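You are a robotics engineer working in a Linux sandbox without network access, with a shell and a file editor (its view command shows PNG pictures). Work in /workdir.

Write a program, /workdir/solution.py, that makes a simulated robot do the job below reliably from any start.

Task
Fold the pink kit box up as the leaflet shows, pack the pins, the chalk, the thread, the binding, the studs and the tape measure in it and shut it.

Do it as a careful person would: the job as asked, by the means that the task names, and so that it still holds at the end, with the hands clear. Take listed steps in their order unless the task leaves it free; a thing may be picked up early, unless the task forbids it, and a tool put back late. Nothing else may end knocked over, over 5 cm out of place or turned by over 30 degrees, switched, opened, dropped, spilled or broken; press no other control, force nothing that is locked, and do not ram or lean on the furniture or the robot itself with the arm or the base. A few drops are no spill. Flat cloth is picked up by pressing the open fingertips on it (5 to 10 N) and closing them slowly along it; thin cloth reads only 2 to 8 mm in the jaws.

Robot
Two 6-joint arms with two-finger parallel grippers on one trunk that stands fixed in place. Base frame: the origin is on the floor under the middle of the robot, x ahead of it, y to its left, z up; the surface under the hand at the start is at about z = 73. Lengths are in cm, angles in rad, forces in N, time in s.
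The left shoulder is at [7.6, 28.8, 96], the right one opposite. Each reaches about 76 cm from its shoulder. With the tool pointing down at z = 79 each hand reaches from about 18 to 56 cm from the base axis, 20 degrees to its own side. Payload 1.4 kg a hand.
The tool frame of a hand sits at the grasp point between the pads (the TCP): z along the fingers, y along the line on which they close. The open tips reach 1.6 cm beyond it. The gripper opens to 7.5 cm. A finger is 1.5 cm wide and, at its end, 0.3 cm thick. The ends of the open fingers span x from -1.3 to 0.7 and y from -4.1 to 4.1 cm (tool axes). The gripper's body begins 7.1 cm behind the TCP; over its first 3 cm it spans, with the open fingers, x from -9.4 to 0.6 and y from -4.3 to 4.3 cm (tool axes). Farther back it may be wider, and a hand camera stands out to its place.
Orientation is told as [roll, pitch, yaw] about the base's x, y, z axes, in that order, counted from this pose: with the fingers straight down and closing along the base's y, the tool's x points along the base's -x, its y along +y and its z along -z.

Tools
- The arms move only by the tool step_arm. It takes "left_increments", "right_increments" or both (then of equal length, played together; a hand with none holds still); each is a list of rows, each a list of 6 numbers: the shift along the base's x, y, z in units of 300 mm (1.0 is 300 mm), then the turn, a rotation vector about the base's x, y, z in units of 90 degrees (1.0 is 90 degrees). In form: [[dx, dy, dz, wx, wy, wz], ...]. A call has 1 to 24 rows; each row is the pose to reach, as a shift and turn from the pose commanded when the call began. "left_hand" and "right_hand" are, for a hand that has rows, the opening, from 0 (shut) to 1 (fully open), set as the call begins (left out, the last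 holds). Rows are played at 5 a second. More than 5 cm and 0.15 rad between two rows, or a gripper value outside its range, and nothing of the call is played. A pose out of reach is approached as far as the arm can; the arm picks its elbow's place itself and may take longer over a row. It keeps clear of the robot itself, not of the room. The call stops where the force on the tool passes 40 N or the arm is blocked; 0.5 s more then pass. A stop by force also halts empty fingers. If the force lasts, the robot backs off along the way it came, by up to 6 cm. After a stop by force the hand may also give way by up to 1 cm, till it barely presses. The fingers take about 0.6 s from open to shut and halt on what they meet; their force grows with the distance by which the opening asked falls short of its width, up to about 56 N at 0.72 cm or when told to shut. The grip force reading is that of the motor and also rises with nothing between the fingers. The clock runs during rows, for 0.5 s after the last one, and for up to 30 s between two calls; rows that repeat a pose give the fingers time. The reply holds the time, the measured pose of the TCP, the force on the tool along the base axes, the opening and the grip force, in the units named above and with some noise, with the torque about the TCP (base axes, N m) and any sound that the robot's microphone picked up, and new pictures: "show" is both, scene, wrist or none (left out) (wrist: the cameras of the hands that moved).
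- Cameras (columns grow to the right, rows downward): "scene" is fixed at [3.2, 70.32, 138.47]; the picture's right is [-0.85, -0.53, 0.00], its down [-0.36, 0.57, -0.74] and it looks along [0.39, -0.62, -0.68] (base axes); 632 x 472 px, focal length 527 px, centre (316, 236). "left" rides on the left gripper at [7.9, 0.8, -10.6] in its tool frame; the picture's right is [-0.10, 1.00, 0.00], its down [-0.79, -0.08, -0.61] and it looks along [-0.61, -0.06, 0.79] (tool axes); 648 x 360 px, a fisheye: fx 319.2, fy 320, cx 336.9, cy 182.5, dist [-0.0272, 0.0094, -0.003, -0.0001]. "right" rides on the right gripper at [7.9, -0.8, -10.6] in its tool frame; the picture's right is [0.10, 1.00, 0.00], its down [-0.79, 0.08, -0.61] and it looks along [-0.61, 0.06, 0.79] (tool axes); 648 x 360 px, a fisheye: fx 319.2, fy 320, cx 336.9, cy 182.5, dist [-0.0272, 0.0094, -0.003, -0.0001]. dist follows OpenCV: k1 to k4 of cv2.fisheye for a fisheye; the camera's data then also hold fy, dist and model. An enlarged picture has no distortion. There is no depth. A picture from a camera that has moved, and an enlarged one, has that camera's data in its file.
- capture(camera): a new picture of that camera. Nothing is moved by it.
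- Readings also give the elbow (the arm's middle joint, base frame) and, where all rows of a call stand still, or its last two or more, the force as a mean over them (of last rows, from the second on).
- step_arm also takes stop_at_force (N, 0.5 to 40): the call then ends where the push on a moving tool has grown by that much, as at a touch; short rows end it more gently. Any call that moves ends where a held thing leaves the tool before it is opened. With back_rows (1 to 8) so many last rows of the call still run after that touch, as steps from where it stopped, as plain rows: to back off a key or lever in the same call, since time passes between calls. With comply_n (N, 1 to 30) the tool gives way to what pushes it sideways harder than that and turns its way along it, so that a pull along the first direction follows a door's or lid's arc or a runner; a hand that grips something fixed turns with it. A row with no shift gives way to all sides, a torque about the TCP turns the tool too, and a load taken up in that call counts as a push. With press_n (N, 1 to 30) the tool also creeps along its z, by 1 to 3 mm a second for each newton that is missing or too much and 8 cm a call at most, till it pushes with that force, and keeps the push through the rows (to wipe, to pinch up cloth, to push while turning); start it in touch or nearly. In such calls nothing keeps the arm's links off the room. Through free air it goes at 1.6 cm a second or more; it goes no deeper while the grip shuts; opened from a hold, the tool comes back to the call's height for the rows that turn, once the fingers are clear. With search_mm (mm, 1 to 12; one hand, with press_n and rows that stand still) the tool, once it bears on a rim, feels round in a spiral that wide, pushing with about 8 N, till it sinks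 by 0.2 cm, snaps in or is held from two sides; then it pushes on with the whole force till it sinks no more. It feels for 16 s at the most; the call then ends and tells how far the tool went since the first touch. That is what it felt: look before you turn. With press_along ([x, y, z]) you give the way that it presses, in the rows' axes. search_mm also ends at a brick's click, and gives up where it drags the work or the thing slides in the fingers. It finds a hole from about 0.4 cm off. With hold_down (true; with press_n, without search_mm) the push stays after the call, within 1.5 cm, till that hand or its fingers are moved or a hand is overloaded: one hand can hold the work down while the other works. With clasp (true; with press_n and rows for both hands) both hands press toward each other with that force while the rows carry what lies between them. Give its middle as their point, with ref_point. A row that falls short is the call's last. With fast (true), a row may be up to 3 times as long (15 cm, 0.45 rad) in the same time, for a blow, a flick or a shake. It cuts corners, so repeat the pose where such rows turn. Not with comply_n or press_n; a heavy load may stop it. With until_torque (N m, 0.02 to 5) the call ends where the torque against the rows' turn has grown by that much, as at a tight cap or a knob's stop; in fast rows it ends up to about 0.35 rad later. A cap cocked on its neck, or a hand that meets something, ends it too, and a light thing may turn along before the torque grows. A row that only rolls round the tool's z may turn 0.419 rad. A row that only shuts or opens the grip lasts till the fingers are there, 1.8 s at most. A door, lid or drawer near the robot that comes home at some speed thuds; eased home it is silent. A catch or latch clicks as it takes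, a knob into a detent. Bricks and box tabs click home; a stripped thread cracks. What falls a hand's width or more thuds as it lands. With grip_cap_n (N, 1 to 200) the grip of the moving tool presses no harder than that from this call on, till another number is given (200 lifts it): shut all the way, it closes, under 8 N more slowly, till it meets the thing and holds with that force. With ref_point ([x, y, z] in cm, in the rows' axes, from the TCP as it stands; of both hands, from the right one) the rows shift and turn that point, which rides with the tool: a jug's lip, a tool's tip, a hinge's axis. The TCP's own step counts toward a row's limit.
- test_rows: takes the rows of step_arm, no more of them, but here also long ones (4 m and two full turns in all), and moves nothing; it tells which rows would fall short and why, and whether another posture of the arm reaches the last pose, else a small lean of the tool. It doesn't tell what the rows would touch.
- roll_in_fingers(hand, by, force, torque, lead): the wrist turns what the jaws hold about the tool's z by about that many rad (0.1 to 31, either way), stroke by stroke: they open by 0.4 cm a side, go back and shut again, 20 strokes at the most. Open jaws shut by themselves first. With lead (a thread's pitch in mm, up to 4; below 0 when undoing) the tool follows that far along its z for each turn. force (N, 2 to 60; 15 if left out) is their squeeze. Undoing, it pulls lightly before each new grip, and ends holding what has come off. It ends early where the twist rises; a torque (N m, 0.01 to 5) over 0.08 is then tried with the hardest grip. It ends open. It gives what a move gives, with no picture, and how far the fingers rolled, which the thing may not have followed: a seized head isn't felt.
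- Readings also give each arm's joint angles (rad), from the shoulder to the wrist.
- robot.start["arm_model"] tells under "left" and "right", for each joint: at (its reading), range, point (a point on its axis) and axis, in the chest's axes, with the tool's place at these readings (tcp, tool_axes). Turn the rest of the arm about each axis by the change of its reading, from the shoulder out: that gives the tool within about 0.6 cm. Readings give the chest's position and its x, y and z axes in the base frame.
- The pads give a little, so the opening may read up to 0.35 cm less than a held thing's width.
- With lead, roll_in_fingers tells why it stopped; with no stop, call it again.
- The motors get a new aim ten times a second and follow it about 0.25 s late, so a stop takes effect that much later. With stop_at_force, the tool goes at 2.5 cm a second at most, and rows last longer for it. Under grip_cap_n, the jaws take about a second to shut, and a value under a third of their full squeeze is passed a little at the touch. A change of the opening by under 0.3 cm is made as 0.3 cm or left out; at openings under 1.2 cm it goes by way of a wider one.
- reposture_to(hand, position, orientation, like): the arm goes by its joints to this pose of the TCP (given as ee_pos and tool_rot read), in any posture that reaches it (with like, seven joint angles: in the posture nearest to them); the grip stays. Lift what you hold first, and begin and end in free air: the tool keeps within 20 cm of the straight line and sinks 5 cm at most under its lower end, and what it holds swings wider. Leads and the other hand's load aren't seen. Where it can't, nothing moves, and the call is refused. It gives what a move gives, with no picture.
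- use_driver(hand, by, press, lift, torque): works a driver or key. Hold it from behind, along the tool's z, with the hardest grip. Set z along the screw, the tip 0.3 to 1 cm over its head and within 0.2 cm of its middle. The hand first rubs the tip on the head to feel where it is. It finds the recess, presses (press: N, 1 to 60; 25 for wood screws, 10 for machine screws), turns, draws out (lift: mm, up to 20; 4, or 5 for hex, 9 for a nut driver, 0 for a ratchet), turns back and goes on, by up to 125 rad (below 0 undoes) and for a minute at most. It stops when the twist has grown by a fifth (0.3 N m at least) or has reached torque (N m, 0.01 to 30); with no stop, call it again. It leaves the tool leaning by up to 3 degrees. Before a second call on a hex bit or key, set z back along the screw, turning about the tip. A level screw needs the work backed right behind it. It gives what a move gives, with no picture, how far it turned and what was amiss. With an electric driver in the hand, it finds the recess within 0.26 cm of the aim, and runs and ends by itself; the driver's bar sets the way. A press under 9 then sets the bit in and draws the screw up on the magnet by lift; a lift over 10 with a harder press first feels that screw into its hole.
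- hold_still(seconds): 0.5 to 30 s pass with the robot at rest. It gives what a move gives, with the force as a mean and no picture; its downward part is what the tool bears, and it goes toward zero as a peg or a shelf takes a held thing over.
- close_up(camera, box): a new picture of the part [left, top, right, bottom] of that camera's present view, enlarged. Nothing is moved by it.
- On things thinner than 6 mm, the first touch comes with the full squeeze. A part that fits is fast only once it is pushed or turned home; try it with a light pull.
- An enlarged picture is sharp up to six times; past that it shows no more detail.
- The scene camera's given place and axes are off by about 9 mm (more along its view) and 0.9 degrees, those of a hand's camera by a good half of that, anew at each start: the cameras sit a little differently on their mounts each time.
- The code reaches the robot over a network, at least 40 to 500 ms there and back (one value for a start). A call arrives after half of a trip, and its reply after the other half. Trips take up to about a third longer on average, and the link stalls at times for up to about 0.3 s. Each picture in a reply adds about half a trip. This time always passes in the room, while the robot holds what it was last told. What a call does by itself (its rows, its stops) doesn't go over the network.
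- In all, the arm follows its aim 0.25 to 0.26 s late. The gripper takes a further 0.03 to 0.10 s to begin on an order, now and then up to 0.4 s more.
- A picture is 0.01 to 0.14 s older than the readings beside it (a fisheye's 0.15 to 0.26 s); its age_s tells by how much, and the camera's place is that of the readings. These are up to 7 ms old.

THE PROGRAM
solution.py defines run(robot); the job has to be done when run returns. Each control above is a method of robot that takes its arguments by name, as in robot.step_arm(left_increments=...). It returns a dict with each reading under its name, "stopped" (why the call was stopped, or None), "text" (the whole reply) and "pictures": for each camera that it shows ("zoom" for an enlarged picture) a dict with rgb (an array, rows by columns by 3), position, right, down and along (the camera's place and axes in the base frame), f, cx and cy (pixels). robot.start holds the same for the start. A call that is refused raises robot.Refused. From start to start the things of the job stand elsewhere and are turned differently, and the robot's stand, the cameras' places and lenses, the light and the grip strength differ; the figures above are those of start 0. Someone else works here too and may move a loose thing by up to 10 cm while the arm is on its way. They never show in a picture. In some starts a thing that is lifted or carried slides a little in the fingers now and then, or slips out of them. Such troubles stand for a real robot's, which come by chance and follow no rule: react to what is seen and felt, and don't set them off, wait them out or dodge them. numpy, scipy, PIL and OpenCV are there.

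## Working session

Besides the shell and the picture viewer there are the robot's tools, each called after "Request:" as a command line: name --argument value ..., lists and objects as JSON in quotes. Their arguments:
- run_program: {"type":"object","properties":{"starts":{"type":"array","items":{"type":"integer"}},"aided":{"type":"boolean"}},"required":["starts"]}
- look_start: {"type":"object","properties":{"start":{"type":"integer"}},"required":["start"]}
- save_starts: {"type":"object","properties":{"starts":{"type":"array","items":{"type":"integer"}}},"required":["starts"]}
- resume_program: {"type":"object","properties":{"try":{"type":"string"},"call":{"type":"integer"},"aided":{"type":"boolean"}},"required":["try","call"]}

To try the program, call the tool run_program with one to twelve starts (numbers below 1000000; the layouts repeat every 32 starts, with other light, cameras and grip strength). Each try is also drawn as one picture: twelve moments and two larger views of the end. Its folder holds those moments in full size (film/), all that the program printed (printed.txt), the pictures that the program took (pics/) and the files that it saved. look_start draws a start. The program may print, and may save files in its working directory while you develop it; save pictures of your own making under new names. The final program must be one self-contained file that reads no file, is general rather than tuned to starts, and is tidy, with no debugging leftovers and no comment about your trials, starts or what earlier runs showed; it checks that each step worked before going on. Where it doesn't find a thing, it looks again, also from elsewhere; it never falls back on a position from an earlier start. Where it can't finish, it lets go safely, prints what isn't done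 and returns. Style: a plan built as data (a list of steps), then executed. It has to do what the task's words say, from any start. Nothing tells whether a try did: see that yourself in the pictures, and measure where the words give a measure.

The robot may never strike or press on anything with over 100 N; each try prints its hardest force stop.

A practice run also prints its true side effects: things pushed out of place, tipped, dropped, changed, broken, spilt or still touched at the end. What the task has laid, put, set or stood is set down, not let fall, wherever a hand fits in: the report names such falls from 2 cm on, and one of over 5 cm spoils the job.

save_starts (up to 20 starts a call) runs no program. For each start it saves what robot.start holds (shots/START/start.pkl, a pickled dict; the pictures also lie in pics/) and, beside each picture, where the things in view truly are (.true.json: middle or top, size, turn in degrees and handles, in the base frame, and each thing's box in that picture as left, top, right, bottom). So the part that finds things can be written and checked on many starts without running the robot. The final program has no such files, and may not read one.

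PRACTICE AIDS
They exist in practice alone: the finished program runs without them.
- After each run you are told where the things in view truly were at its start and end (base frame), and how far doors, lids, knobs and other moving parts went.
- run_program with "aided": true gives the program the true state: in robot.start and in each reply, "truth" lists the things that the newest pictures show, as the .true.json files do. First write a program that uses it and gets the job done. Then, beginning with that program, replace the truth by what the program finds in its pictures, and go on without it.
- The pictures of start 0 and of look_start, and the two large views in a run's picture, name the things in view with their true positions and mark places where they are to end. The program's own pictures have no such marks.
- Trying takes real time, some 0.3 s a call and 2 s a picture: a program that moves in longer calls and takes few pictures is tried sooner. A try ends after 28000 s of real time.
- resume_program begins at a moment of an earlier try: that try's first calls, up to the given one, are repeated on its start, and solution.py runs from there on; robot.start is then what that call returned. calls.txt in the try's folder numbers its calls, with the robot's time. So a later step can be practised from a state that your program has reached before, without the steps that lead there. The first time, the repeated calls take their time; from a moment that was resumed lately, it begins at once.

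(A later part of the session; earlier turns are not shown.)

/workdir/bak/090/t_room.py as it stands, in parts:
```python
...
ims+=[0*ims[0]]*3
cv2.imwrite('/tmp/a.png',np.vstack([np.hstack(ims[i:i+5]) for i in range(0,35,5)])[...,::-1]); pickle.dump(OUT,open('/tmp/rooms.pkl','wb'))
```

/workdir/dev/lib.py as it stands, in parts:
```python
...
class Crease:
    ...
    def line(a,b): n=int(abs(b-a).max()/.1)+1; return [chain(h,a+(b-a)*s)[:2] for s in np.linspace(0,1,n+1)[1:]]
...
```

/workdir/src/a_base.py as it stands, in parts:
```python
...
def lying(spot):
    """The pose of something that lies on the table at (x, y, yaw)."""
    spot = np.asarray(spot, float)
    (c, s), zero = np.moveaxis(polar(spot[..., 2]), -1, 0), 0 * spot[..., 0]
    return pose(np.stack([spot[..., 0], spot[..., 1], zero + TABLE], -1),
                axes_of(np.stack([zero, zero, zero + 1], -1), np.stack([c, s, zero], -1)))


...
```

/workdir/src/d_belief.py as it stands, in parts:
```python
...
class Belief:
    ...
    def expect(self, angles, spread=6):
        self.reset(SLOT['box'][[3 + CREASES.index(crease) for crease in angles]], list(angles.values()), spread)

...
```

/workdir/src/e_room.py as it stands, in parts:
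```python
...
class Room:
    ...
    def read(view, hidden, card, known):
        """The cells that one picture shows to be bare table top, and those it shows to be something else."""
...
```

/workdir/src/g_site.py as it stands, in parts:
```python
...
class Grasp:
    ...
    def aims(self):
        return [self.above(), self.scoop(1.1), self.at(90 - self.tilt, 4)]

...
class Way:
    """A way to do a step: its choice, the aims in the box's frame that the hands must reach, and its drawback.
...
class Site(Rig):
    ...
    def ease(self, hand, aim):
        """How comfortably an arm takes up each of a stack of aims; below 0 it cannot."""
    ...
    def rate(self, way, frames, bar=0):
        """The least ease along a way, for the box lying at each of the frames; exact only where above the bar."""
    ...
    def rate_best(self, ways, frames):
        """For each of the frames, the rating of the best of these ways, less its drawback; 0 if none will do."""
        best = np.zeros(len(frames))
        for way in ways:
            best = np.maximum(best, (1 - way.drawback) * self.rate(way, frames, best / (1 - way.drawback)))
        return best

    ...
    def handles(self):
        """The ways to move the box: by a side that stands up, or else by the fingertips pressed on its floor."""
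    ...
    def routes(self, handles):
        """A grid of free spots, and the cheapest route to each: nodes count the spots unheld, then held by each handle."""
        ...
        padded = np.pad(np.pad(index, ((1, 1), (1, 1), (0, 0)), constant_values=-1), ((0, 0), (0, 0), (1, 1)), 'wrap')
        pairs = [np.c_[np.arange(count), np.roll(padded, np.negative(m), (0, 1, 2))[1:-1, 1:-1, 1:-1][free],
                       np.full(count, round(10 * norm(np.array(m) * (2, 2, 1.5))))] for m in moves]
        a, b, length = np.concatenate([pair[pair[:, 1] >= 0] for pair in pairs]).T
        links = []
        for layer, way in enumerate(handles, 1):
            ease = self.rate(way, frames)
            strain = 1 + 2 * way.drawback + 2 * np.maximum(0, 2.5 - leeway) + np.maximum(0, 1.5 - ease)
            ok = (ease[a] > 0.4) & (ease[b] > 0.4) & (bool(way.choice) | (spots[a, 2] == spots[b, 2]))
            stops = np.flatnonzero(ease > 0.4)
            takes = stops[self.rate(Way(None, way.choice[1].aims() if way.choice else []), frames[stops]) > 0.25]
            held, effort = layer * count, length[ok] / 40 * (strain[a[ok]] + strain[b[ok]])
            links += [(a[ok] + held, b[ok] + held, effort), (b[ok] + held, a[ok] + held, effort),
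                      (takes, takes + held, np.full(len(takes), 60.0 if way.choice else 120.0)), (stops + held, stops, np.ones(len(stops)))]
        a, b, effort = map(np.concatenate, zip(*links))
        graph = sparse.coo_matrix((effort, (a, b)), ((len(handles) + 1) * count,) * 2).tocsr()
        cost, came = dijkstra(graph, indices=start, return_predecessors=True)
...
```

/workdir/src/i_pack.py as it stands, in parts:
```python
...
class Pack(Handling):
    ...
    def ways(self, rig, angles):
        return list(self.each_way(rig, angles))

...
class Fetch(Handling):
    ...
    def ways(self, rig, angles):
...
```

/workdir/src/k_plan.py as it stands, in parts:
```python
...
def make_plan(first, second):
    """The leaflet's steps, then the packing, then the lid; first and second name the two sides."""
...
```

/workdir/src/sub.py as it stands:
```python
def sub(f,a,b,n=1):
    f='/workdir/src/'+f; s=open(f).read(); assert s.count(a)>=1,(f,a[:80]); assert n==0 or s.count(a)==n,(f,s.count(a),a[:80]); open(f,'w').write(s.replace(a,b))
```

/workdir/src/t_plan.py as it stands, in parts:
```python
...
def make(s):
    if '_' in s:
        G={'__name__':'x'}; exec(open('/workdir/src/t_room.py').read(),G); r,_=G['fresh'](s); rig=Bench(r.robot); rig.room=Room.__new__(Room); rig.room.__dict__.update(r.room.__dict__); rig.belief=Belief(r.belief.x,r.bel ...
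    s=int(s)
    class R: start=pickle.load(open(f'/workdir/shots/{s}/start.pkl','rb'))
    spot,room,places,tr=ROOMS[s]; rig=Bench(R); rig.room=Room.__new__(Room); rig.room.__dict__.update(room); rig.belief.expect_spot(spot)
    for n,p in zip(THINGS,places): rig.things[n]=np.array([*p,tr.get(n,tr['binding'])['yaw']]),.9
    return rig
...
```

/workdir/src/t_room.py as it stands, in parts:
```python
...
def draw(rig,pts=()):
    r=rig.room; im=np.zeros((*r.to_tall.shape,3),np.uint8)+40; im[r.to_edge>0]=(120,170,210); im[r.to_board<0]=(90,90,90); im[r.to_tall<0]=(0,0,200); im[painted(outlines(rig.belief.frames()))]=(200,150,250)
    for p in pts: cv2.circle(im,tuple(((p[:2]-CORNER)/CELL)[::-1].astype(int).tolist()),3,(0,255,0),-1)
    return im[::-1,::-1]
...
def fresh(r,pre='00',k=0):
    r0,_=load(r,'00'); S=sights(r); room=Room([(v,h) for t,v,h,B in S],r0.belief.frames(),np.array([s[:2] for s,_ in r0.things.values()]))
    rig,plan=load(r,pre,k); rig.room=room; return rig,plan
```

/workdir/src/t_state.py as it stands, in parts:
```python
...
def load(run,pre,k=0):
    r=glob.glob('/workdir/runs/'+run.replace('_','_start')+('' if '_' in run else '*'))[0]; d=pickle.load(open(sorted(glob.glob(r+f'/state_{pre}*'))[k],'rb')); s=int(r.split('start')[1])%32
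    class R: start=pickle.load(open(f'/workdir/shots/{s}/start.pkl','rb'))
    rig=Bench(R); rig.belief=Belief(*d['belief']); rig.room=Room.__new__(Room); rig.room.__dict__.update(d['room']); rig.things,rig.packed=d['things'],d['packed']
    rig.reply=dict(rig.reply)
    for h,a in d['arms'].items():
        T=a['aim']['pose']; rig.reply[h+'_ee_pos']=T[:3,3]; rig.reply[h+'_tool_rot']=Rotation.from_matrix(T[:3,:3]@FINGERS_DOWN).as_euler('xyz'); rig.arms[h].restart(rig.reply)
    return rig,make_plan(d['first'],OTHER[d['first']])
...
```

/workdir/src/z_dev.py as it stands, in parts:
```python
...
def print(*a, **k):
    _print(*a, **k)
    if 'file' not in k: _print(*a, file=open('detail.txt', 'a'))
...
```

```bash
cd /workdir && cat src/i_pack.py src/e_room.py
```

```text
# ---------------------------------------------------------------- packing

CARRY = 6.2
CANTS = 0, 4, -4, 7, -7, 10, -10, 13, -13


@dataclass(frozen=True)
class Hold:
    """A hand's jaws across a thing's narrow side, or turned from that; pitched about the line they close on, canted across it."""
    hand: str
    pitch: float = 0
    turn: float = 0
    cant: float = 0

    def around(self, spot, foot):
        level = axes_of(-UP, np.array([*polar(spot[2] + self.turn), 0]))
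        axes = level @ rot(X, self.cant) @ rot(Y, self.pitch)
        tip = np.array([*spot[:2], foot + 0.6 + 0.006 * abs(self.pitch) + 0.025 * abs(self.cant)]) + 0.7 * level[:, 0]
        return Aim(pose(tip - TIP * axes[:, 2], axes))


@dataclass(frozen=True)
class Handling:
    """What is common to the steps that pick a thing up and set it down."""
    name: str
    tries = 8
    outcome = {}

    def span(self, hold):
        return THINGS[self.name].size[hold.turn % 180 == 0]

    def pick(self, rig, hold):
        spot, foot = rig.things[self.name]
        return hold.around(spot, TABLE + foot)

    def pick_ease(self, rig, hold):
        """How well the hand reaches the thing, clear of the other things, the surroundings and the box."""
        hand, aim = hold.hand, self.pick(rig, hold)
        poses = stacked([aim, aim.shifted(CARRY * UP)])
        ease = min(10 * joint_room(joints(hand, poses) - rig.belief.x[SLOT[hand][:6]]).min(), trunk_gap(hand, poses).min() - 0.8)
        if ease <= 0:
            return ease
        skin = gripper_skin(6.6)
        points = carried(aim.pose, skin[:, :3])
        lowest = (points[:, 2] - skin[:, 3]).min() - TABLE - rig.things[self.name][1] - 1.9
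        tall = (lookup(rig.room.to_tall, balls(hand, aim.pose)) - BALLS[:, 3]).min() + 1
        return min(ease, 3 * lowest, tall, 3 * (card_gap(rig.belief.frames(), points) - skin[:, 3]).min())

    def best_hold(self, rig, hand, pitch, turn_by):
        """The ease of the best hold at this pitch, and that hold."""
        holds = [Hold(hand, pitch, turn, cant) for turn, cant in product(range(0, 360, 30 if THINGS[self.name].round else turn_by), CANTS)]
        return max(((min(self.pick_ease(rig, hold), 1.5) * (1 - abs(hold.cant) / 20), hold) for hold in holds), key=lambda pair: pair[0])

    def hover(self, rig, hold):
        """Bring the open hand over the thing, following it if it has moved, and return the aim to pick it up at."""
        def go_over():
            rig.park(OTHER[hold.hand])
            rig.fly(hold.hand, self.pick(rig, hold).shifted(CARRY * UP).pose, min(JAWS, self.span(hold) + 2.6), floor=3)

        for _ in range(3):
            go_over()
            old = rig.things[self.name][0]
            in_view = rig.locate(self.name, hold.hand)
            if self.pick_ease(rig, hold) <= 0:
                raise Trouble(f'the {self.name} lay elsewhere')
            if norm((rig.things[self.name][0] - old) * (1, 1, 0.08)) < 2:
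                if not in_view:
                    go_over()
                return self.pick(rig, hold)
        raise Trouble(f'the {self.name} does not lie still')

    def bring(self, rig, hold, put):
        """Pick the thing up and carry it to above an aim. Return the opening at which the jaws hold it."""
        hand, pick = hold.hand, self.hover(rig, hold)
        rig.move(hand, [pick.shifted(2.5 * UP)], pace=2, free=True)
        rig.move(hand, [pick], pace=1)
        rig.grip(hand, 0, cap=22, rest=6)
        width = rig.width(hand)
        if abs(width + 0.15 - self.span(hold)) > 0.8:
            rig.grip(hand, min(JAWS, max(width, self.span(hold)) + 2))
            raise Trouble(f'the jaws did not close on the {self.name}')
        rig.move(hand, [pick.shifted(CARRY * UP)], pace=2)
        self.check_grip(rig, hand, width)
        rig.fly(hand, put.shifted(CARRY * UP).pose, floor=3)
        self.check_grip(rig, hand, width)
        return width

    def set_down(self, rig, hand, put, width):
        rig.move(hand, [put.shifted(2.2 * UP)], pace=1.5, free=True)
        rig.move(hand, [put], pace=0.6)
        self.check_grip(rig, hand, width)
        rig.grip(hand, width + 1)
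        rig.move(hand, [put.shifted(CARRY * UP)], pace=2, rest=2)

    def check_grip(self, rig, hand, width):
        if rig.width(hand) < width - 1:
            rig.hunt(self.name)
            raise Trouble(f'the {self.name} slipped out')


@dataclass(frozen=True)
class Pack(Handling):
    """Pick a thing up and set it down at its place in the box."""

    def __str__(self):
        return f'packing the {self.name}'

    def done(self, rig):
        return self.name in rig.packed

    def each_way(self, rig, angles):
        for hand, pitch in product(HANDS[::-1], (0, 10, -12, -24)):
            ease, hold = self.best_hold(rig, hand, pitch, 180)
            for yaw in (90, -90):
                put = Hold(hand, pitch).around((*THINGS[self.name].slot, yaw), CARD + 0.1)
                if ease > 0.3 and body_gap(put.pose, angles, THINGS[self.name].size[1] + 0.9) > 0.1:
                    yield Way(hold, **{hand: [put.shifted(CARRY * UP), put]}, drawback=min(0.6, abs(pitch) / 100 + 0.3 * (1.5 - ease)))

    def ways(self, rig, angles):
        return list(self.each_way(rig, angles))

    def perform(self, rig, way):
        hand, slot = way.choice.hand, THINGS[self.name].slot
        put = getattr(way, hand)[-1]
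        width = self.bring(rig, way.choice, put.within(rig.frame))
        rig.look(hand)
        self.set_down(rig, hand, put.within(rig.frame), width)
        rig.things[self.name] = np.array([*carried(rig.frame, [(*slot, 0)])[0, :2], rig.belief.spot[2] + 90]), CARD
        rig.packed[self.name] = np.array([*slot, 90])
        rig.look(hand)
        rig.locate(self.name, hand, 0.6)


@dataclass(frozen=True)
class Fetch(Handling):
    """Move a thing to a handier place on the table, if no hold that reaches it would fit into the box."""

    def __str__(self):
        return f'fetching the {self.name}'

    def done(self, rig):
        return self.name in rig.packed or any(Pack(self.name).each_way(rig, rig.belief.angles))

    def free_spots(self, rig):
        """Spots between where the board and the blank lay at first, and so surely on the table, clear of the other things."""
        places = PLANE[::4, ::4].reshape(-1, 3)
        others = [norm(places[:, :2] - spot[:2]) - 8 for name, (spot, _) in rig.things.items() if name != self.name]
        gap = np.min([lookup(rig.room.to_unproven, places) - 6, lookup(rig.room.to_board, places) - 5, *others], 0)
        return np.array([(*place[:2], yaw) for place in places[gap > 0] for yaw in range(-180, 180, 15)])

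    def ways(self, rig, angles):
        spots, ways = self.free_spots(rig), []
        away = norm(spots[:, :2] - rig.things[self.name][0][:2])

        def reach(hold):
            put = hold.around((0, 0, 0), 0.1).within(lying(spots))
            return np.minimum(rig.ease(hold.hand, put), rig.ease(hold.hand, put.shifted(CARRY * UP)))

        again = np.max([reach(Hold(hand, 0, turn)) for hand, turn in product(HANDS, (0, 180))], 0)
        for hand in HANDS:
            ease, hold = max((self.best_hold(rig, hand, pitch, 90) for pitch in (0, -12, -24, -32, -38, -42, -45)), key=lambda pair: pair[0])
            open_spots = (np.minimum(again, reach(replace(hold, cant=0))) > 1) & (ease > 0)
            while open_spots.any():
                k = np.where(open_spots, away, np.inf).argmin()
                put = replace(hold, cant=0).around(spots[k], TABLE + 0.1)
                room = np.r_[np.c_[arm_balls(hand, put.pose), ARM_RADII], [(*spots[k, :2], TABLE, 7)]]
                ways.append(Way((hold, spots[k], put), drawback=(1.5 - ease) / 4 + away[k] / 300, card=fold(angles), room=room))
                open_spots &= norm(spots[:, :2] - spots[k, :2]) > 5
        return ways or [Way(None)]

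    def perform(self, rig, way):
        if not way.choice:
            rig.hunt(self.name)
            raise Trouble(f'the {self.name} seemed out of reach')
        hold, spot, put = way.choice
        self.set_down(rig, hold.hand, put, self.bring(rig, hold, put))
        rig.things[self.name] = spot, 0
        rig.locate(self.name, hold.hand)

# ---------------------------------------------------------------- the table and what is on it

@dataclass(frozen=True)
class Thing:
    """Something to pack: its size, its colour as log_colour gives it, and its place in the box."""
    size: tuple
    round: bool
    colour: tuple
    slot: tuple


THINGS = {
    'pins': Thing((5.4, 3.6, 1.8), False, (-0.35, 0.53), (-6.1, -3.2)),
    'chalk': Thing((5.0, 4.0, 1.7), False, (0.28, -1.25), (5.85, 3.7)),
    'thread': Thing((5.6, 3.8, 1.9), False, (-0.5, -0.53), (5.95, -3.2)),
    'binding': Thing((5.4, 3.4, 1.8), False, (0.48, 0.55), (-6.2, 3.7)),
    'studs': Thing((4.5, 4.5, 1.8), True, (-0.65, -0.02), (-0.1, -3.2)),
    'tape measure': Thing((4.8, 4.8, 1.8), True, (1.15, -0.12), (-0.3, 3.7))}
GREY = np.array([0.08, -0.06])
BOARD = 0.9
# Nearer to the robot than this the table may end, and a wooden floor is hard to tell from it.
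FRONT = 28

CELL, CORNER = 0.5, np.array([-10.0, -70.0])
PLANE = np.stack(np.meshgrid(CORNER[0] + CELL * np.arange(220), CORNER[1] + CELL * np.arange(320), TABLE, indexing='ij'), -1)[:, :, 0]


def painted(polygons):
    """A map of the table's cells that lie in any of these convex polygons."""
    mask = np.zeros(PLANE.shape[:2], np.uint8)
    for polygon in polygons:
        cells = ((np.asarray(polygon)[:, :2] - CORNER) / CELL)[:, ::-1]
        cv2.fillConvexPoly(mask, cv2.convexHull(np.round(16 * cells).astype(np.int32)), 1, shift=4)
    return mask > 0


def signed_distance(mask):
    return CELL * (ndimage.distance_transform_edt(~mask) - ndimage.distance_transform_edt(mask))


def grown(mask, by):
    """The mask widened by so many cm, or narrowed if that is negative."""
    return signed_distance(mask) <= by if mask.any() else mask


def lookup(chart, points):
    cells = np.moveaxis((points[..., :2] - CORNER) / CELL, -1, 0)
    return ndimage.map_coordinates(chart, cells, order=1, mode='nearest')


def outlines(frames):
    return [carried(T, [(*corner, 0) for corner in BLANK[name].outline]) for T, name in zip(frames, PANELS)]


def likely_spots(view, image, angles, near, count=4):
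    """The spots at which the box, folded like this, best matches the pink in a picture."""
    evidence = np.nan_to_num(sample(image, view.project(PLANE)) - 0.5).astype(np.float32)
    middle = np.array(PLANE.shape[:2]) // 2
    matches = []
    for yaw in range(-180, 180, 4):
        shapes = [view.origin + (p - view.origin) * (view.origin[2] - TABLE) / (view.origin[2] - p[:, 2:])
                  for p in outlines(lying((*near, yaw)) @ fold(angles))]
        shadow = painted([p[:, :2] - near + PLANE[tuple(middle)][:2] for p in shapes]).astype(np.uint8)
        kernel = (shadow - 0.5 * (cv2.dilate(shadow, np.ones((9, 9))) - shadow)).astype(np.float32)
        scores = cv2.filter2D(evidence, -1, kernel, borderType=cv2.BORDER_CONSTANT)
        matches.append((scores.max(), *PLANE[np.unravel_index(scores.argmax(), scores.shape)][:2], yaw))
    spots = []
    for _, *spot in sorted(matches, reverse=True):
        if all(abs(wrap(spot[2] - other[2])) > 20 for other in spots):
            spots.append(np.array(spot))
    return spots[:count]


def thing_corners(thing, spot, foot):
    rim = polar(np.arange(0, 360, 15)) if thing.round else np.array([(1, 1), (1, -1), (-1, -1), (-1, 1)])
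    return carried(lying(spot), [(*xy, foot + z) for xy in rim * thing.size[:2] / 2 for z in (0, thing.size[2])])


def patches_of(rgb, thing):
    """The pixels of the largest patches of a thing's colour; first where it is full, then also where glare pales it."""
    *colours, bright = log_colour(rgb)
    colours, hue = np.stack(colours, -1) - GREY, thing.colour - GREY
    strength, aside = colours @ hue / (hue @ hue), abs(colours @ (unit(hue)[::-1] * (1, -1)))
    shaded_pink = (colours[..., 0] > 0.3) & (abs(colours[..., 1]) < 0.2) & ((colours[..., 0] < 0.75) | (bright < 4.2))
    for core, rim, spread in ((0.62, 0.48, 12), (0.52, 0.33, 90)):
        mask = ndimage.binary_opening((strength > core) & (aside < 0.17) & ~shaded_pink, np.ones((2, 2)))
        mask = ndimage.binary_dilation(mask, iterations=spread, mask=(strength > rim) & (aside < 0.24) & ~shaded_pink)
        labels, count = ndimage.label(ndimage.binary_dilation(mask, iterations=3))
        for label in 1 + np.argsort(-np.bincount(labels[mask], minlength=count + 1)[1:])[:3]:
            yield np.argwhere(mask & (labels == label))[:, ::-1]


def find_thing(view, thing, foot_at):
    """Fit a thing to patches of its colour till one fits well; a list of (miss in cm, spot, height of its foot)."""
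    ways, grid, fits = polar(np.arange(0, 360, 10)), PLANE[::2, ::2].reshape(-1, 3) + 2 * UP, []
    grid_pixels = view.project(grid)
    for pixels in patches_of(view.rgb, thing):
        if len(pixels) < 25 or not view.shows(pixels).all():
            continue
        extents = (pixels @ ways.T).max(0) + 0.5
        place = grid[norm(grid_pixels - (pixels.min(0) + pixels.max(0)) / 2).argmin()]
        if norm(place[:2]) > 80 or unit(view.origin - place)[2] < 0.35:
            continue
        foot, scale = foot_at(place), norm(place - view.origin) / view.focal[0]

        def misses(spot):
            """The patch should reach as far as the whole thing, but its sides may be too dark to show their colour."""
            reach = view.project(thing_corners(thing, spot, foot)) @ ways.T - extents
            top, whole = reach[1::2].max(0), reach.max(0)
            return scale * (0.85 * (np.maximum(top, 0) + np.minimum(whole, 0)) + 0.15 * whole)

        fit = min((least_squares(misses, (*place[:2], yaw), loss='cauchy', f_scale=0.12, x_scale=(1, 1, 20), max_nfev=20)
                   for yaw in ((0,) if thing.round else (0, 45, 90, 135))), key=lambda fit: fit.cost)
        if norm(fit.x[:2] - place[:2]) < 4:
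            fits.append((abs(fit.fun).mean(), fit.x, foot))
            if fits[-1][0] < 0.1:
                break
    return sorted(fits, key=lambda fit: fit[0])


class Room:
    """Maps of the table top, of the board on it, and of everything taller."""

    def __init__(self, sights, frames, places):
        card = painted(outlines(frames))
        wood, other = np.zeros((2, *card.shape), bool)
        for view, hidden in sights:
            bare, cluttered = self.read(view, hidden, card, wood)
            wood, other = wood | bare, other | cluttered
        tray = painted([places] if len(places) else [])
        self.board = grown(grown(~wood & ~grown(card, 0.5) & grown(tray, 8), -2), 2) | grown(tray, 3)
        table = painted([PLANE[wood | self.board | painted(outlines(frames)[:1])]])
        before = np.logical_or.accumulate(table[::-1])[::-1] & ~np.logical_or.accumulate(grown(table, -3))
        tall = grown(grown((other | ~table) & ~wood & ~card & ~before & ~grown(self.board, 1), -1.5), 1.5)
        edge = tall & (PLANE[..., 0] < FRONT) & (abs(PLANE[..., 1]) < 42)
        tall = ndimage.binary_propagation(grown(tall & ~edge, -5), mask=tall & ~edge)
        self.to_edge = -signed_distance(table & ~np.logical_or.accumulate(edge[::-1])[::-1])
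        self.to_unproven = -signed_distance(painted([PLANE[card | self.board]]))
        self.to_board = signed_distance(self.board)
        self.to_tall = signed_distance(tall)

    @staticmethod
    def read(view, hidden, card, known):
        """The cells that one picture shows to be bare table top, and those it shows to be something else."""
        pixels = view.project(PLANE)
        red, blue, bright = (sample(np.where(hidden, np.nan, layer), pixels) for layer in log_colour(view.rgb))
        seen = (unit(view.origin - PLANE)[..., 2] > 0.4) & (bright > 4.6)
        around = (grown(card, 6) | known) & ~grown(card, 1)
        wooden = seen & around & (red > 0.1) & (red < 0.4) & (blue < -0.18)
        if wooden.sum() < 100:
            return np.zeros_like(card), np.zeros_like(card)
        alike = (abs(red - np.median(red[wooden])) < 0.07) & (abs(blue - np.median(blue[wooden])) < 0.085)
        labels, count = ndimage.label(grown(seen & alike & (np.hypot(*np.gradient(bright)) < 0.12), -1.5))
        far = (labels > 0) & (PLANE[..., 0] > FRONT)
        areas, beside, behind, old = (np.bincount(labels[mask], minlength=count + 1) for mask in (labels > 0, around, around & far, known))
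        table = (areas > 0) & ((areas > 2000) & (beside > 50) | (old > areas / 2))
        return grown(table[labels] | far & (behind > 20)[labels], 2), (bright > 4.6) & ~alike

    def gap(self, middles, radii, load):
        """The gap between balls and the surroundings, with things of this height on the board."""
        over_board = np.maximum(lookup(self.to_board, middles), middles[..., 2] - TABLE - BOARD - load)
        return (np.minimum(lookup(self.to_tall, middles), over_board) - radii).min(-1)
```

```bash
cd /workdir && cat src/t_room.py && cat /tmp/g7.py && ls runs | tail -20 && python3 - <<'E'
import json,glob
for s in (2,4,34,36):
    f=glob.glob(f'/workdir/shots/{s}/pics/*scene.true.json')
    if f:
        d=json.load(open(f[0]))
        print(s, d if isinstance(d,dict) and 0 else '')
        for t in (d if isinstance(d,list) else d.get('things',d)):
            print('  ',{k:v for k,v in t.items() if k in('name','middle','top','turn','size')})
E
```

```text
exec(open('/workdir/src/t_state.py').read())
def draw(rig,pts=()):
    r=rig.room; im=np.zeros((*r.to_tall.shape,3),np.uint8)+40; im[r.to_edge>0]=(120,170,210); im[r.to_board<0]=(90,90,90); im[r.to_tall<0]=(0,0,200); im[painted(outlines(rig.belief.frames()))]=(200,150,250)
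    for p in pts: cv2.circle(im,tuple(((p[:2]-CORNER)/CELL)[::-1].astype(int).tolist()),3,(0,255,0),-1)
    return im[::-1,::-1]
def sights(run,until=130):
    d='/workdir/runs/'+run.replace('_','_start'); f=open(d+'/looks.pkl','rb'); out=[]
    t0=pickle.load(open(sorted(glob.glob(d+'/state_00*'))[0],'rb'))['time']
    while True:
        try: t,b,s,dd,aa,T,S=pickle.load(f)
        except EOFError: break
        if t>t0: break
        B=Belief(*aa)
        for v,tool,h in s:
            v=View(**{**v,'rgb':cv2.imdecode(v['rgb'],1)}); hid=np.unpackbits(h)[:v.rgb[...,0].size].reshape(v.rgb.shape[:2])>0
            out.append((t,B.true_view(v,tool),hid,B))
    return out
def fresh(r,pre='00',k=0):
    r0,_=load(r,'00'); S=sights(r); room=Room([(v,h) for t,v,h,B in S],r0.belief.frames(),np.array([s[:2] for s,_ in r0.things.values()]))
    rig,plan=load(r,pre,k); rig.room=room; return rig,plan
exec(open('/tmp/g6.py').read().split("if __name__")[0])
import os
runs=[os.path.basename(d).replace('_start','_') for d in sorted(glob.glob('/workdir/runs/088*')+glob.glob('/workdir/runs/09[89]*')+glob.glob('/workdir/runs/100*'))]
runs.sort(key=lambda r:int(r.split('_')[1])%32)
ims=[]
for r in runs:
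    S=sights(r); rig,plan=load(r,'00'); rig.room=Room([(v,h) for t,v,h,B in S],rig.belief.frames(),np.array([s[:2] for s,_ in rig.things.values()]))
    im=np.ascontiguousarray(draw(rig)); im=cv2.resize(im,None,fx=.8,fy=.8,interpolation=cv2.INTER_AREA)
    f=open('/workdir/runs/'+r.replace('_','_start')+'/looks.pkl','rb')
    while True:
        try: sp=Belief(*pickle.load(f)[4]).spot
        except EOFError: break
        cv2.circle(im,(int((90-sp[1])*1.6),int((100-sp[0])*1.6)),1,(0,0,0),-1)
    cv2.putText(im,f"{r} L{int(r.split('_')[1])%32}",(3,170),0,.45,(255,255,255),1); ims.append(np.pad(im,((1,1),(1,1),(0,0)),constant_values=255))
ims+=[0*ims[0]]*(-len(ims)%6); cv2.imwrite(sys.argv[1],np.vstack([np.hstack(ims[i:i+6]) for i in range(0,len(ims),6)]))
098_start62
098_start63
098_start64
098_start65
099_start103
099_start104
099_start69
099_start70
099_start73
099_start74
099_start75
099_start76
099_start77
099_start78
099_start93
099_start99
100_start100
100_start66
100_start68
100_start98
2 
   {'name': 'pink kit box', 'size': [21.3, 16.3, 0.3]}
   {'name': 'pins', 'size': [5.4, 3.6, 1.8]}
   {'name': 'pink kit box inside', 'top': [33.4, 25.9, 73.3], 'size': [18.6, 12.6]}
   {'name': 'chalk', 'size': [5.0, 4.0, 1.7]}
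   {'name': 'thread', 'size': [5.6, 3.8, 1.9]}
   {'name': 'binding', 'size': [5.4, 3.4, 1.8]}
   {'name': 'studs', 'size': [4.5, 4.5, 1.8]}
   {'name': 'tape measure', 'size': [5.2, 4.8, 1.8]}
   {'name': 'pink kit box front wall'}
   {'name': 'pink kit box wall top'}
   {'name': 'pink kit box left side'}
   {'name': 'pink kit box inner wall'}
   {'name': 'pink kit box back wall'}
   {'name': 'pink kit box left front ear'}
   {'name': 'pink kit box right side'}
   {'name': 'pink kit box right front ear'}
4 
   {'name': 'pink kit box', 'size': [21.3, 16.3, 0.3]}
   {'name': 'pins', 'size': [5.4, 3.6, 1.8]}
   {'name': 'pink kit box inside', 'top': [30.1, 17.4, 73.3], 'size': [18.6, 12.6]}
   {'name': 'chalk', 'size': [5.0, 4.0, 1.7]}
   {'name': 'thread', 'size': [5.6, 3.8, 1.9]}
   {'name': 'binding', 'size': [5.4, 3.4, 1.8]}
   {'name': 'studs', 'size': [4.5, 4.5, 1.8]}
   {'name': 'tape measure', 'size': [5.2, 4.8, 1.8]}
   {'name': 'pink kit box front wall'}
   {'name': 'pink kit box wall top'}
   {'name': 'pink kit box inner wall'}
   {'name': 'pink kit box right front ear'}
   {'name': 'pink kit box right side'}
   {'name': 'pink kit box left front ear'}
   {'name': 'pink kit box left side'}
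   {'name': 'pink kit box back wall'}
```

```bash
cd /workdir && cat > /tmp/h1.py <<'E'
exec(open('/workdir/src/t_room.py').read())
ims=[]
for r in ['100_66','100_98','100_68','100_100']:
    rig,plan=fresh(r); im=np.ascontiguousarray(draw(rig,[s for s,_ in rig.things.values()])); im=cv2.resize(im,None,fx=2,fy=2,interpolation=cv2.INTER_NEAREST)
    for x in range(0,100,10): cv2.line(im,(0,int((100-x)*4)),(640,int((100-x)*4)),(90,90,90),1); cv2.putText(im,str(x),(0,int((100-x)*4)),0,.4,(255,255,255))
    for y in range(-60,90,20): cv2.line(im,(int((90-y)*4),0),(int((90-y)*4),440),(90,90,90),1); cv2.putText(im,str(y),(int((90-y)*4),12),0,.4,(255,255,255))
    cv2.putText(im,r,(3,430),0,.6,(255,255,255),1); ims.append(im); print(r,rig.belief.spot)
cv2.imwrite('/tmp/a.png',np.vstack([np.hstack(ims[:2]),np.hstack(ims[2:])]))
E
python3 /tmp/h1.py
```

```text
100_66 [33.85 25.68 11.09]
100_98 [33.99 25.58 11.15]
100_68 [ 31.09  17.74 -54.67]
100_100 [ 31.23  17.39 -55.25]
```

View /tmp/a.png

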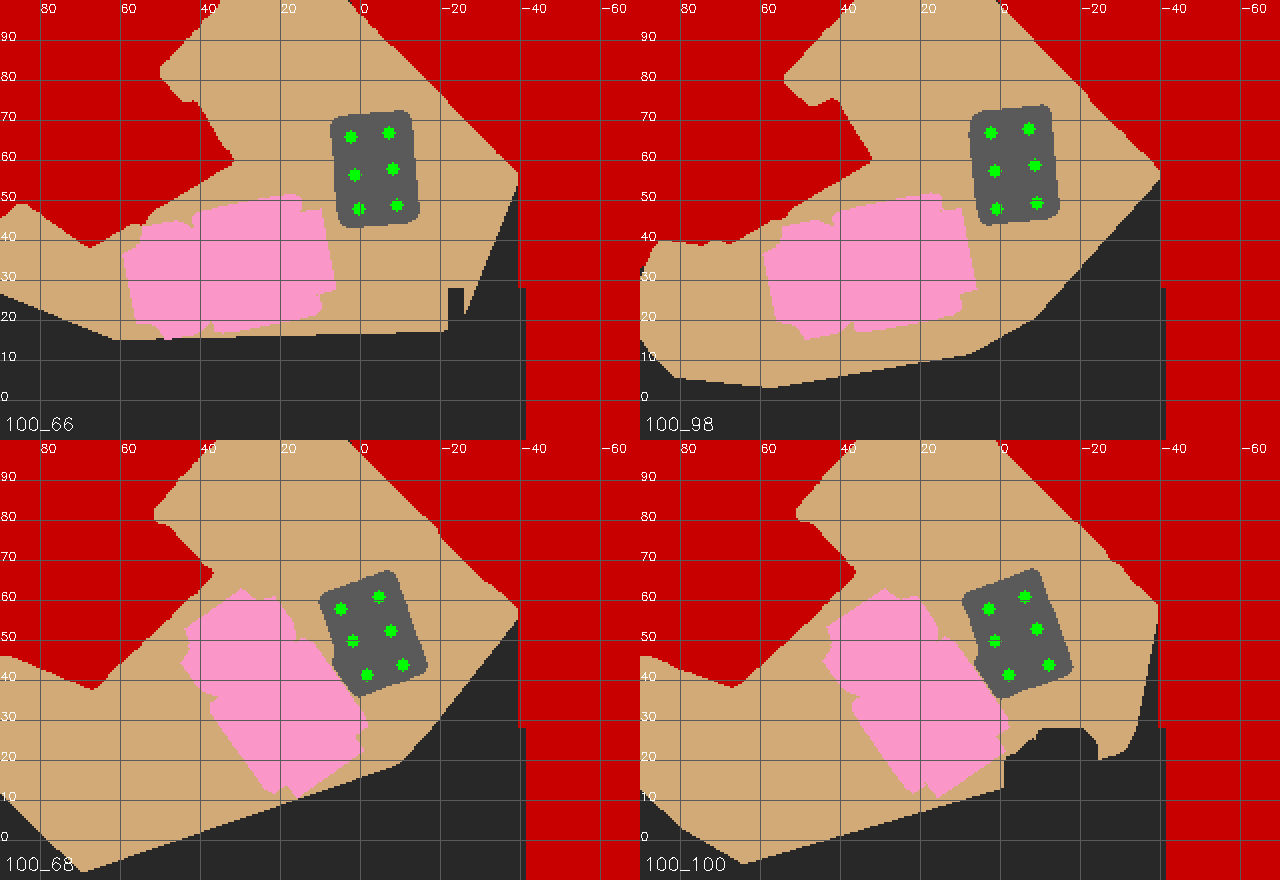

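```bash
cd /workdir && cat > /tmp/h2.py <<'E'
import sys
src=open('/workdir/src/t_plan.py').read().split("if __name__")[0]; exec(src)
for s in sys.argv[1:]:
    rig=make(s); H=rig.handles(); spots,cost,came=rig.routes(H); ok=np.isfinite(cost)
    print(s,'reachable',ok.sum(),'x',spots[ok,0].min(),spots[ok,0].max(),'y',spots[ok,1].min(),spots[ok,1].max())
    for side in ('left','right'):
        plan=make_plan(side,'left' if side=='right' else 'right'); fr=lying(spots[ok]); ang=rig.belief.angles
        r0=rig.rate_best(plan[0].ways(rig,ang),fr); a1={**ang,**plan[0].outcome}
        r1=rig.rate_best(plan[1].ways(rig,a1),fr)
        rig.belief.expect(plan[0].outcome); hs=[h for h in rig.handles() if h.choice]; rig.belief.expect({plan[0].crease:0})
        r2=np.max([np.minimum(rig.rate(h,fr)-.15,rig.rate(Way(None,h.choice[1].aims()),fr)) for h in hs],0)
        print(side, 'prise ok',(r0>0).sum(),'fold ok',(r1>0).sum(),'handle',(r2>.25).sum())
        for k in np.argsort(cost[ok])[:400]:
            if r0[k]>0.1 or r1[k]>0 or r2[k]>.25: print('   ',spots[ok][k],'cost %.0f prise %.1f fold %.1f handle %.1f'%(cost[ok][k],r0[k],r1[k],r2[k]))
E
python3 /tmp/h2.py 100_66 | head -120
```

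```text
100_66 reachable 41 x 25.85393731122852 35.85393731122852 y 17.681085010150216 47.68108501015021
left prise ok 1 fold ok 0 handle 0
    [35.85 23.68 11.09] cost 142 prise 0.2 fold 0.0 handle -0.3
right prise ok 0 fold ok 0 handle 0
```

```bash
cd /workdir && (python3 /tmp/h2.py 100_100 | head -70 > /tmp/o1.txt &  python3 /tmp/h2.py 100_98 | head -70 > /tmp/o2.txt; wait; cat /tmp/o1.txt /tmp/o2.txt)
```

```text
100_100 reachable 23 x 21.228229906967023 33.22822990696702 y 17.386397639739098 33.3863976397391
left prise ok 4 fold ok 0 handle 0
    [ 31.23  17.39 -55.25] cost 18 prise 0.1 fold 0.0 handle -1.1
    [ 31.23  19.39 -55.25] cost 131 prise 0.1 fold 0.0 handle -1.2
    [ 31.23  21.39 -55.25] cost 137 prise 0.2 fold 0.0 handle -1.2
    [ 33.23  19.39 -55.25] cost 143 prise 0.7 fold 0.0 handle -0.5
right prise ok 2 fold ok 0 handle 4
    [ 27.23  23.39 -55.25] cost 166 prise 0.2 fold 0.0 handle -0.0
    [ 27.23  25.39 -55.25] cost 175 prise 0.8 fold 0.0 handle 0.1
    [ 25.23  29.39 -55.25] cost 230 prise 0.0 fold 0.0 handle 0.3
    [ 23.23  31.39 -55.25] cost 272 prise 0.0 fold 0.0 handle 0.5
    [ 21.23  31.39 -55.25] cost 300 prise 0.0 fold 0.0 handle 0.3
    [ 21.23  33.39 -55.25] cost 315 prise 0.0 fold 0.0 handle 0.8
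100_98 reachable 96 x 19.987648094272068 35.98764809427207 y 17.58259753387535 73.58259753387534
left prise ok 21 fold ok 15 handle 23
    [35.99 23.58 11.15] cost 135 prise 0.2 fold 0.0 handle -0.2
    [23.99 53.58 11.15] cost 261 prise 0.0 fold 0.0 handle 1.7
    [23.99 55.58 11.15] cost 268 prise 1.1 fold 0.0 handle 1.9
    [23.99 57.58 11.15] cost 275 prise 1.2 fold 0.0 handle 1.9
    [23.99 59.58 11.15] cost 279 prise 1.3 fold 0.0 handle 1.9
    [21.99 53.58 11.15] cost 295 prise 0.0 fold 0.0 handle 1.7
    [21.99 55.58 11.15] cost 297 prise 1.1 fold 0.0 handle 1.8
    [21.99 57.58 11.15] cost 299 prise 1.4 fold 0.5 handle 1.9
    [21.99 59.58 11.15] cost 303 prise 1.5 fold 0.5 handle 1.9
    [21.99 61.58 11.15] cost 311 prise 1.5 fold 0.2 handle 1.9
    [21.99 63.58 11.15] cost 318 prise 1.4 fold 1.1 handle 1.9
    [21.99 65.58 11.15] cost 321 prise 1.3 fold 0.9 handle 1.9
    [21.99 67.58 11.15] cost 327 prise 1.2 fold 1.6 handle 1.9
    [19.99 53.58 11.15] cost 336 prise 0.0 fold 0.0 handle 1.8
    [19.99 55.58 11.15] cost 338 prise 1.1 fold 0.0 handle 1.4
    [19.99 57.58 11.15] cost 340 prise 1.7 fold 1.0 handle 1.9
    [19.99 59.58 11.15] cost 342 prise 1.7 fold 0.6 handle 1.9
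    [19.99 61.58 11.15] cost 344 prise 1.7 fold 0.6 handle 1.9
    [19.99 63.58 11.15] cost 346 prise 1.6 fold 1.4 handle 1.9
    [19.99 65.58 11.15] cost 348 prise 1.5 fold 1.4 handle 1.9
    [19.99 67.58 11.15] cost 350 prise 1.4 fold 1.6 handle 1.9
    [19.99 69.58 11.15] cost 353 prise 1.2 fold 1.6 handle 1.9
    [19.99 71.58 11.15] cost 359 prise 1.0 fold 1.6 handle 1.9
    [19.99 73.58 11.15] cost 371 prise 0.6 fold 1.6 handle 1.9
right prise ok 6 fold ok 0 handle 0
    [19.99 43.58 11.15] cost 328 prise 0.4 fold 0.0 handle -0.1
    [19.99 45.58 11.15] cost 329 prise 0.4 fold 0.0 handle -0.0
    [19.99 47.58 11.15] cost 330 prise 0.3 fold 0.0 handle -0.2
    [19.99 49.58 11.15] cost 332 prise 0.3 fold 0.0 handle -0.0
    [19.99 51.58 11.15] cost 334 prise 0.1 fold 0.0 handle -0.1
```

```bash
cd /workdir && cp -r src /tmp/src_0350 && cat src/sub.py && python3 - <<'E'
import sys; sys.path.insert(0,'/workdir/src')
from sub import sub
sub('/workdir/src/g_site.py',"ok = (ease[a] > 0.4) & (ease[b] > 0.4) & (bool(way.choice) | (spots[a, 2] == spots[b, 2]))","ok = (ease[a] > 0.4) & (ease[b] > 0.4)")
E
(python3 src/t_plan.py 100_66 100_68 > /tmp/o1.txt &  python3 src/t_plan.py 100_100 100_98 > /tmp/o2.txt; wait; cat /tmp/o1.txt /tmp/o2.txt)
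```

```text
def sub(f,a,b,n=1):
    f='/workdir/src/'+f; s=open(f).read(); assert s.count(a)>=1,(f,a[:80]); assert n==0 or s.count(a)==n,(f,s.count(a),a[:80]); open(f,'w').write(s.replace(a,b))
100_66 [33.85 25.68 11.09]: >drag(36,24,11) Pr0.2 !!Fold >(32,30,89) Pr Fo >(30,38,-145) Ea >(34,34,173) Ea Pr >(32,36,-157) Ra0.6 Ro0.6 Ea0.9 Ea >(56,20,83) Pr Fo Pr >(44,24,137) >(26,30,-109) Fo0.4 >(30,50,179) Pr Fo Fe[  56.   12. -135.] Pa >(32,8,47) Pa Pa Pa Fe[46. 22. 15.] Pa Pa >(30,4,-7) Cr1.0 Sh 11 legs 45 s
100_68 [ 31.09  17.74 -54.67]: >drag(33,22,-55) Pr1.0 >drag(27,28,-55) >(29,28,-91) Fo Pr Fo0.9 >(29,40,-139) Ea >(35,40,-175) Ea Pr >(29,34,173) Ra0.7 Ro0.7 Ea >(51,26,65) Ea0.9 Pr >(57,24,77) Fo Pr Fo0.9 >(45,22,35) Pr Fo Pa Pa Fe[ 30.   0. -60.] Pa Pa Pa Pa >(33,16,11) Cr0.4 Sh0.4 10 legs 45 s
100_100 [ 31.23  17.39 -55.25]: >drag(33,19,-55) Pr0.7 !!Fold >(33,29,-97) Pr Fo Ea0.8 >(35,39,-169) Ea Pr >(29,33,173) Ra0.8 Ro0.8 Ea >(35,41,-169) Ea >(57,23,77) Pr Fo Pr Fo0.8 >(45,21,35) Pr Fo Pa Pa Fe[ 30.   0. -30.] Pa Pa Pa Pa0.9 >(33,15,11) Cr0.4 Sh0.4 8 legs 41 s
100_98 [33.99 25.58 11.15]: >drag(22,64,11) Pr Fo >(20,52,-1) Pr >(20,46,-1) >(32,30,83) Fo >(30,38,-151) Ea >(34,28,167) Ea Pr Ra Ro Ea >(34,40,-151) Ea >(22,82,155) Pr Fo0.9 Pr Fo >(30,50,179) Pr Fo Fe[ 52.  12. -90.] Pa >(32,8,47) Pa Pa Pa Fe[50. 20. 30.] Pa Pa >(32,6,-1) Cr Sh 11 legs 40 sTraceback (most recent call last):
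  File "<stdin>", line 3, in <module>
  File "/workdir/src/sub.py", line 2, in sub
    f='/workdir/src/'+f; s=open(f).read(); assert s.count(a)>=1,(f,a[:80]); assert n==0 or s.count(a)==n,(f,s.count(a),a[:80]); open(f,'w').write(s.replace(a,b))
                           ~~~~^^^
FileNotFoundError: [Errno 2] No such file or directory: '/workdir/src//workdir/src/g_site.py'
```

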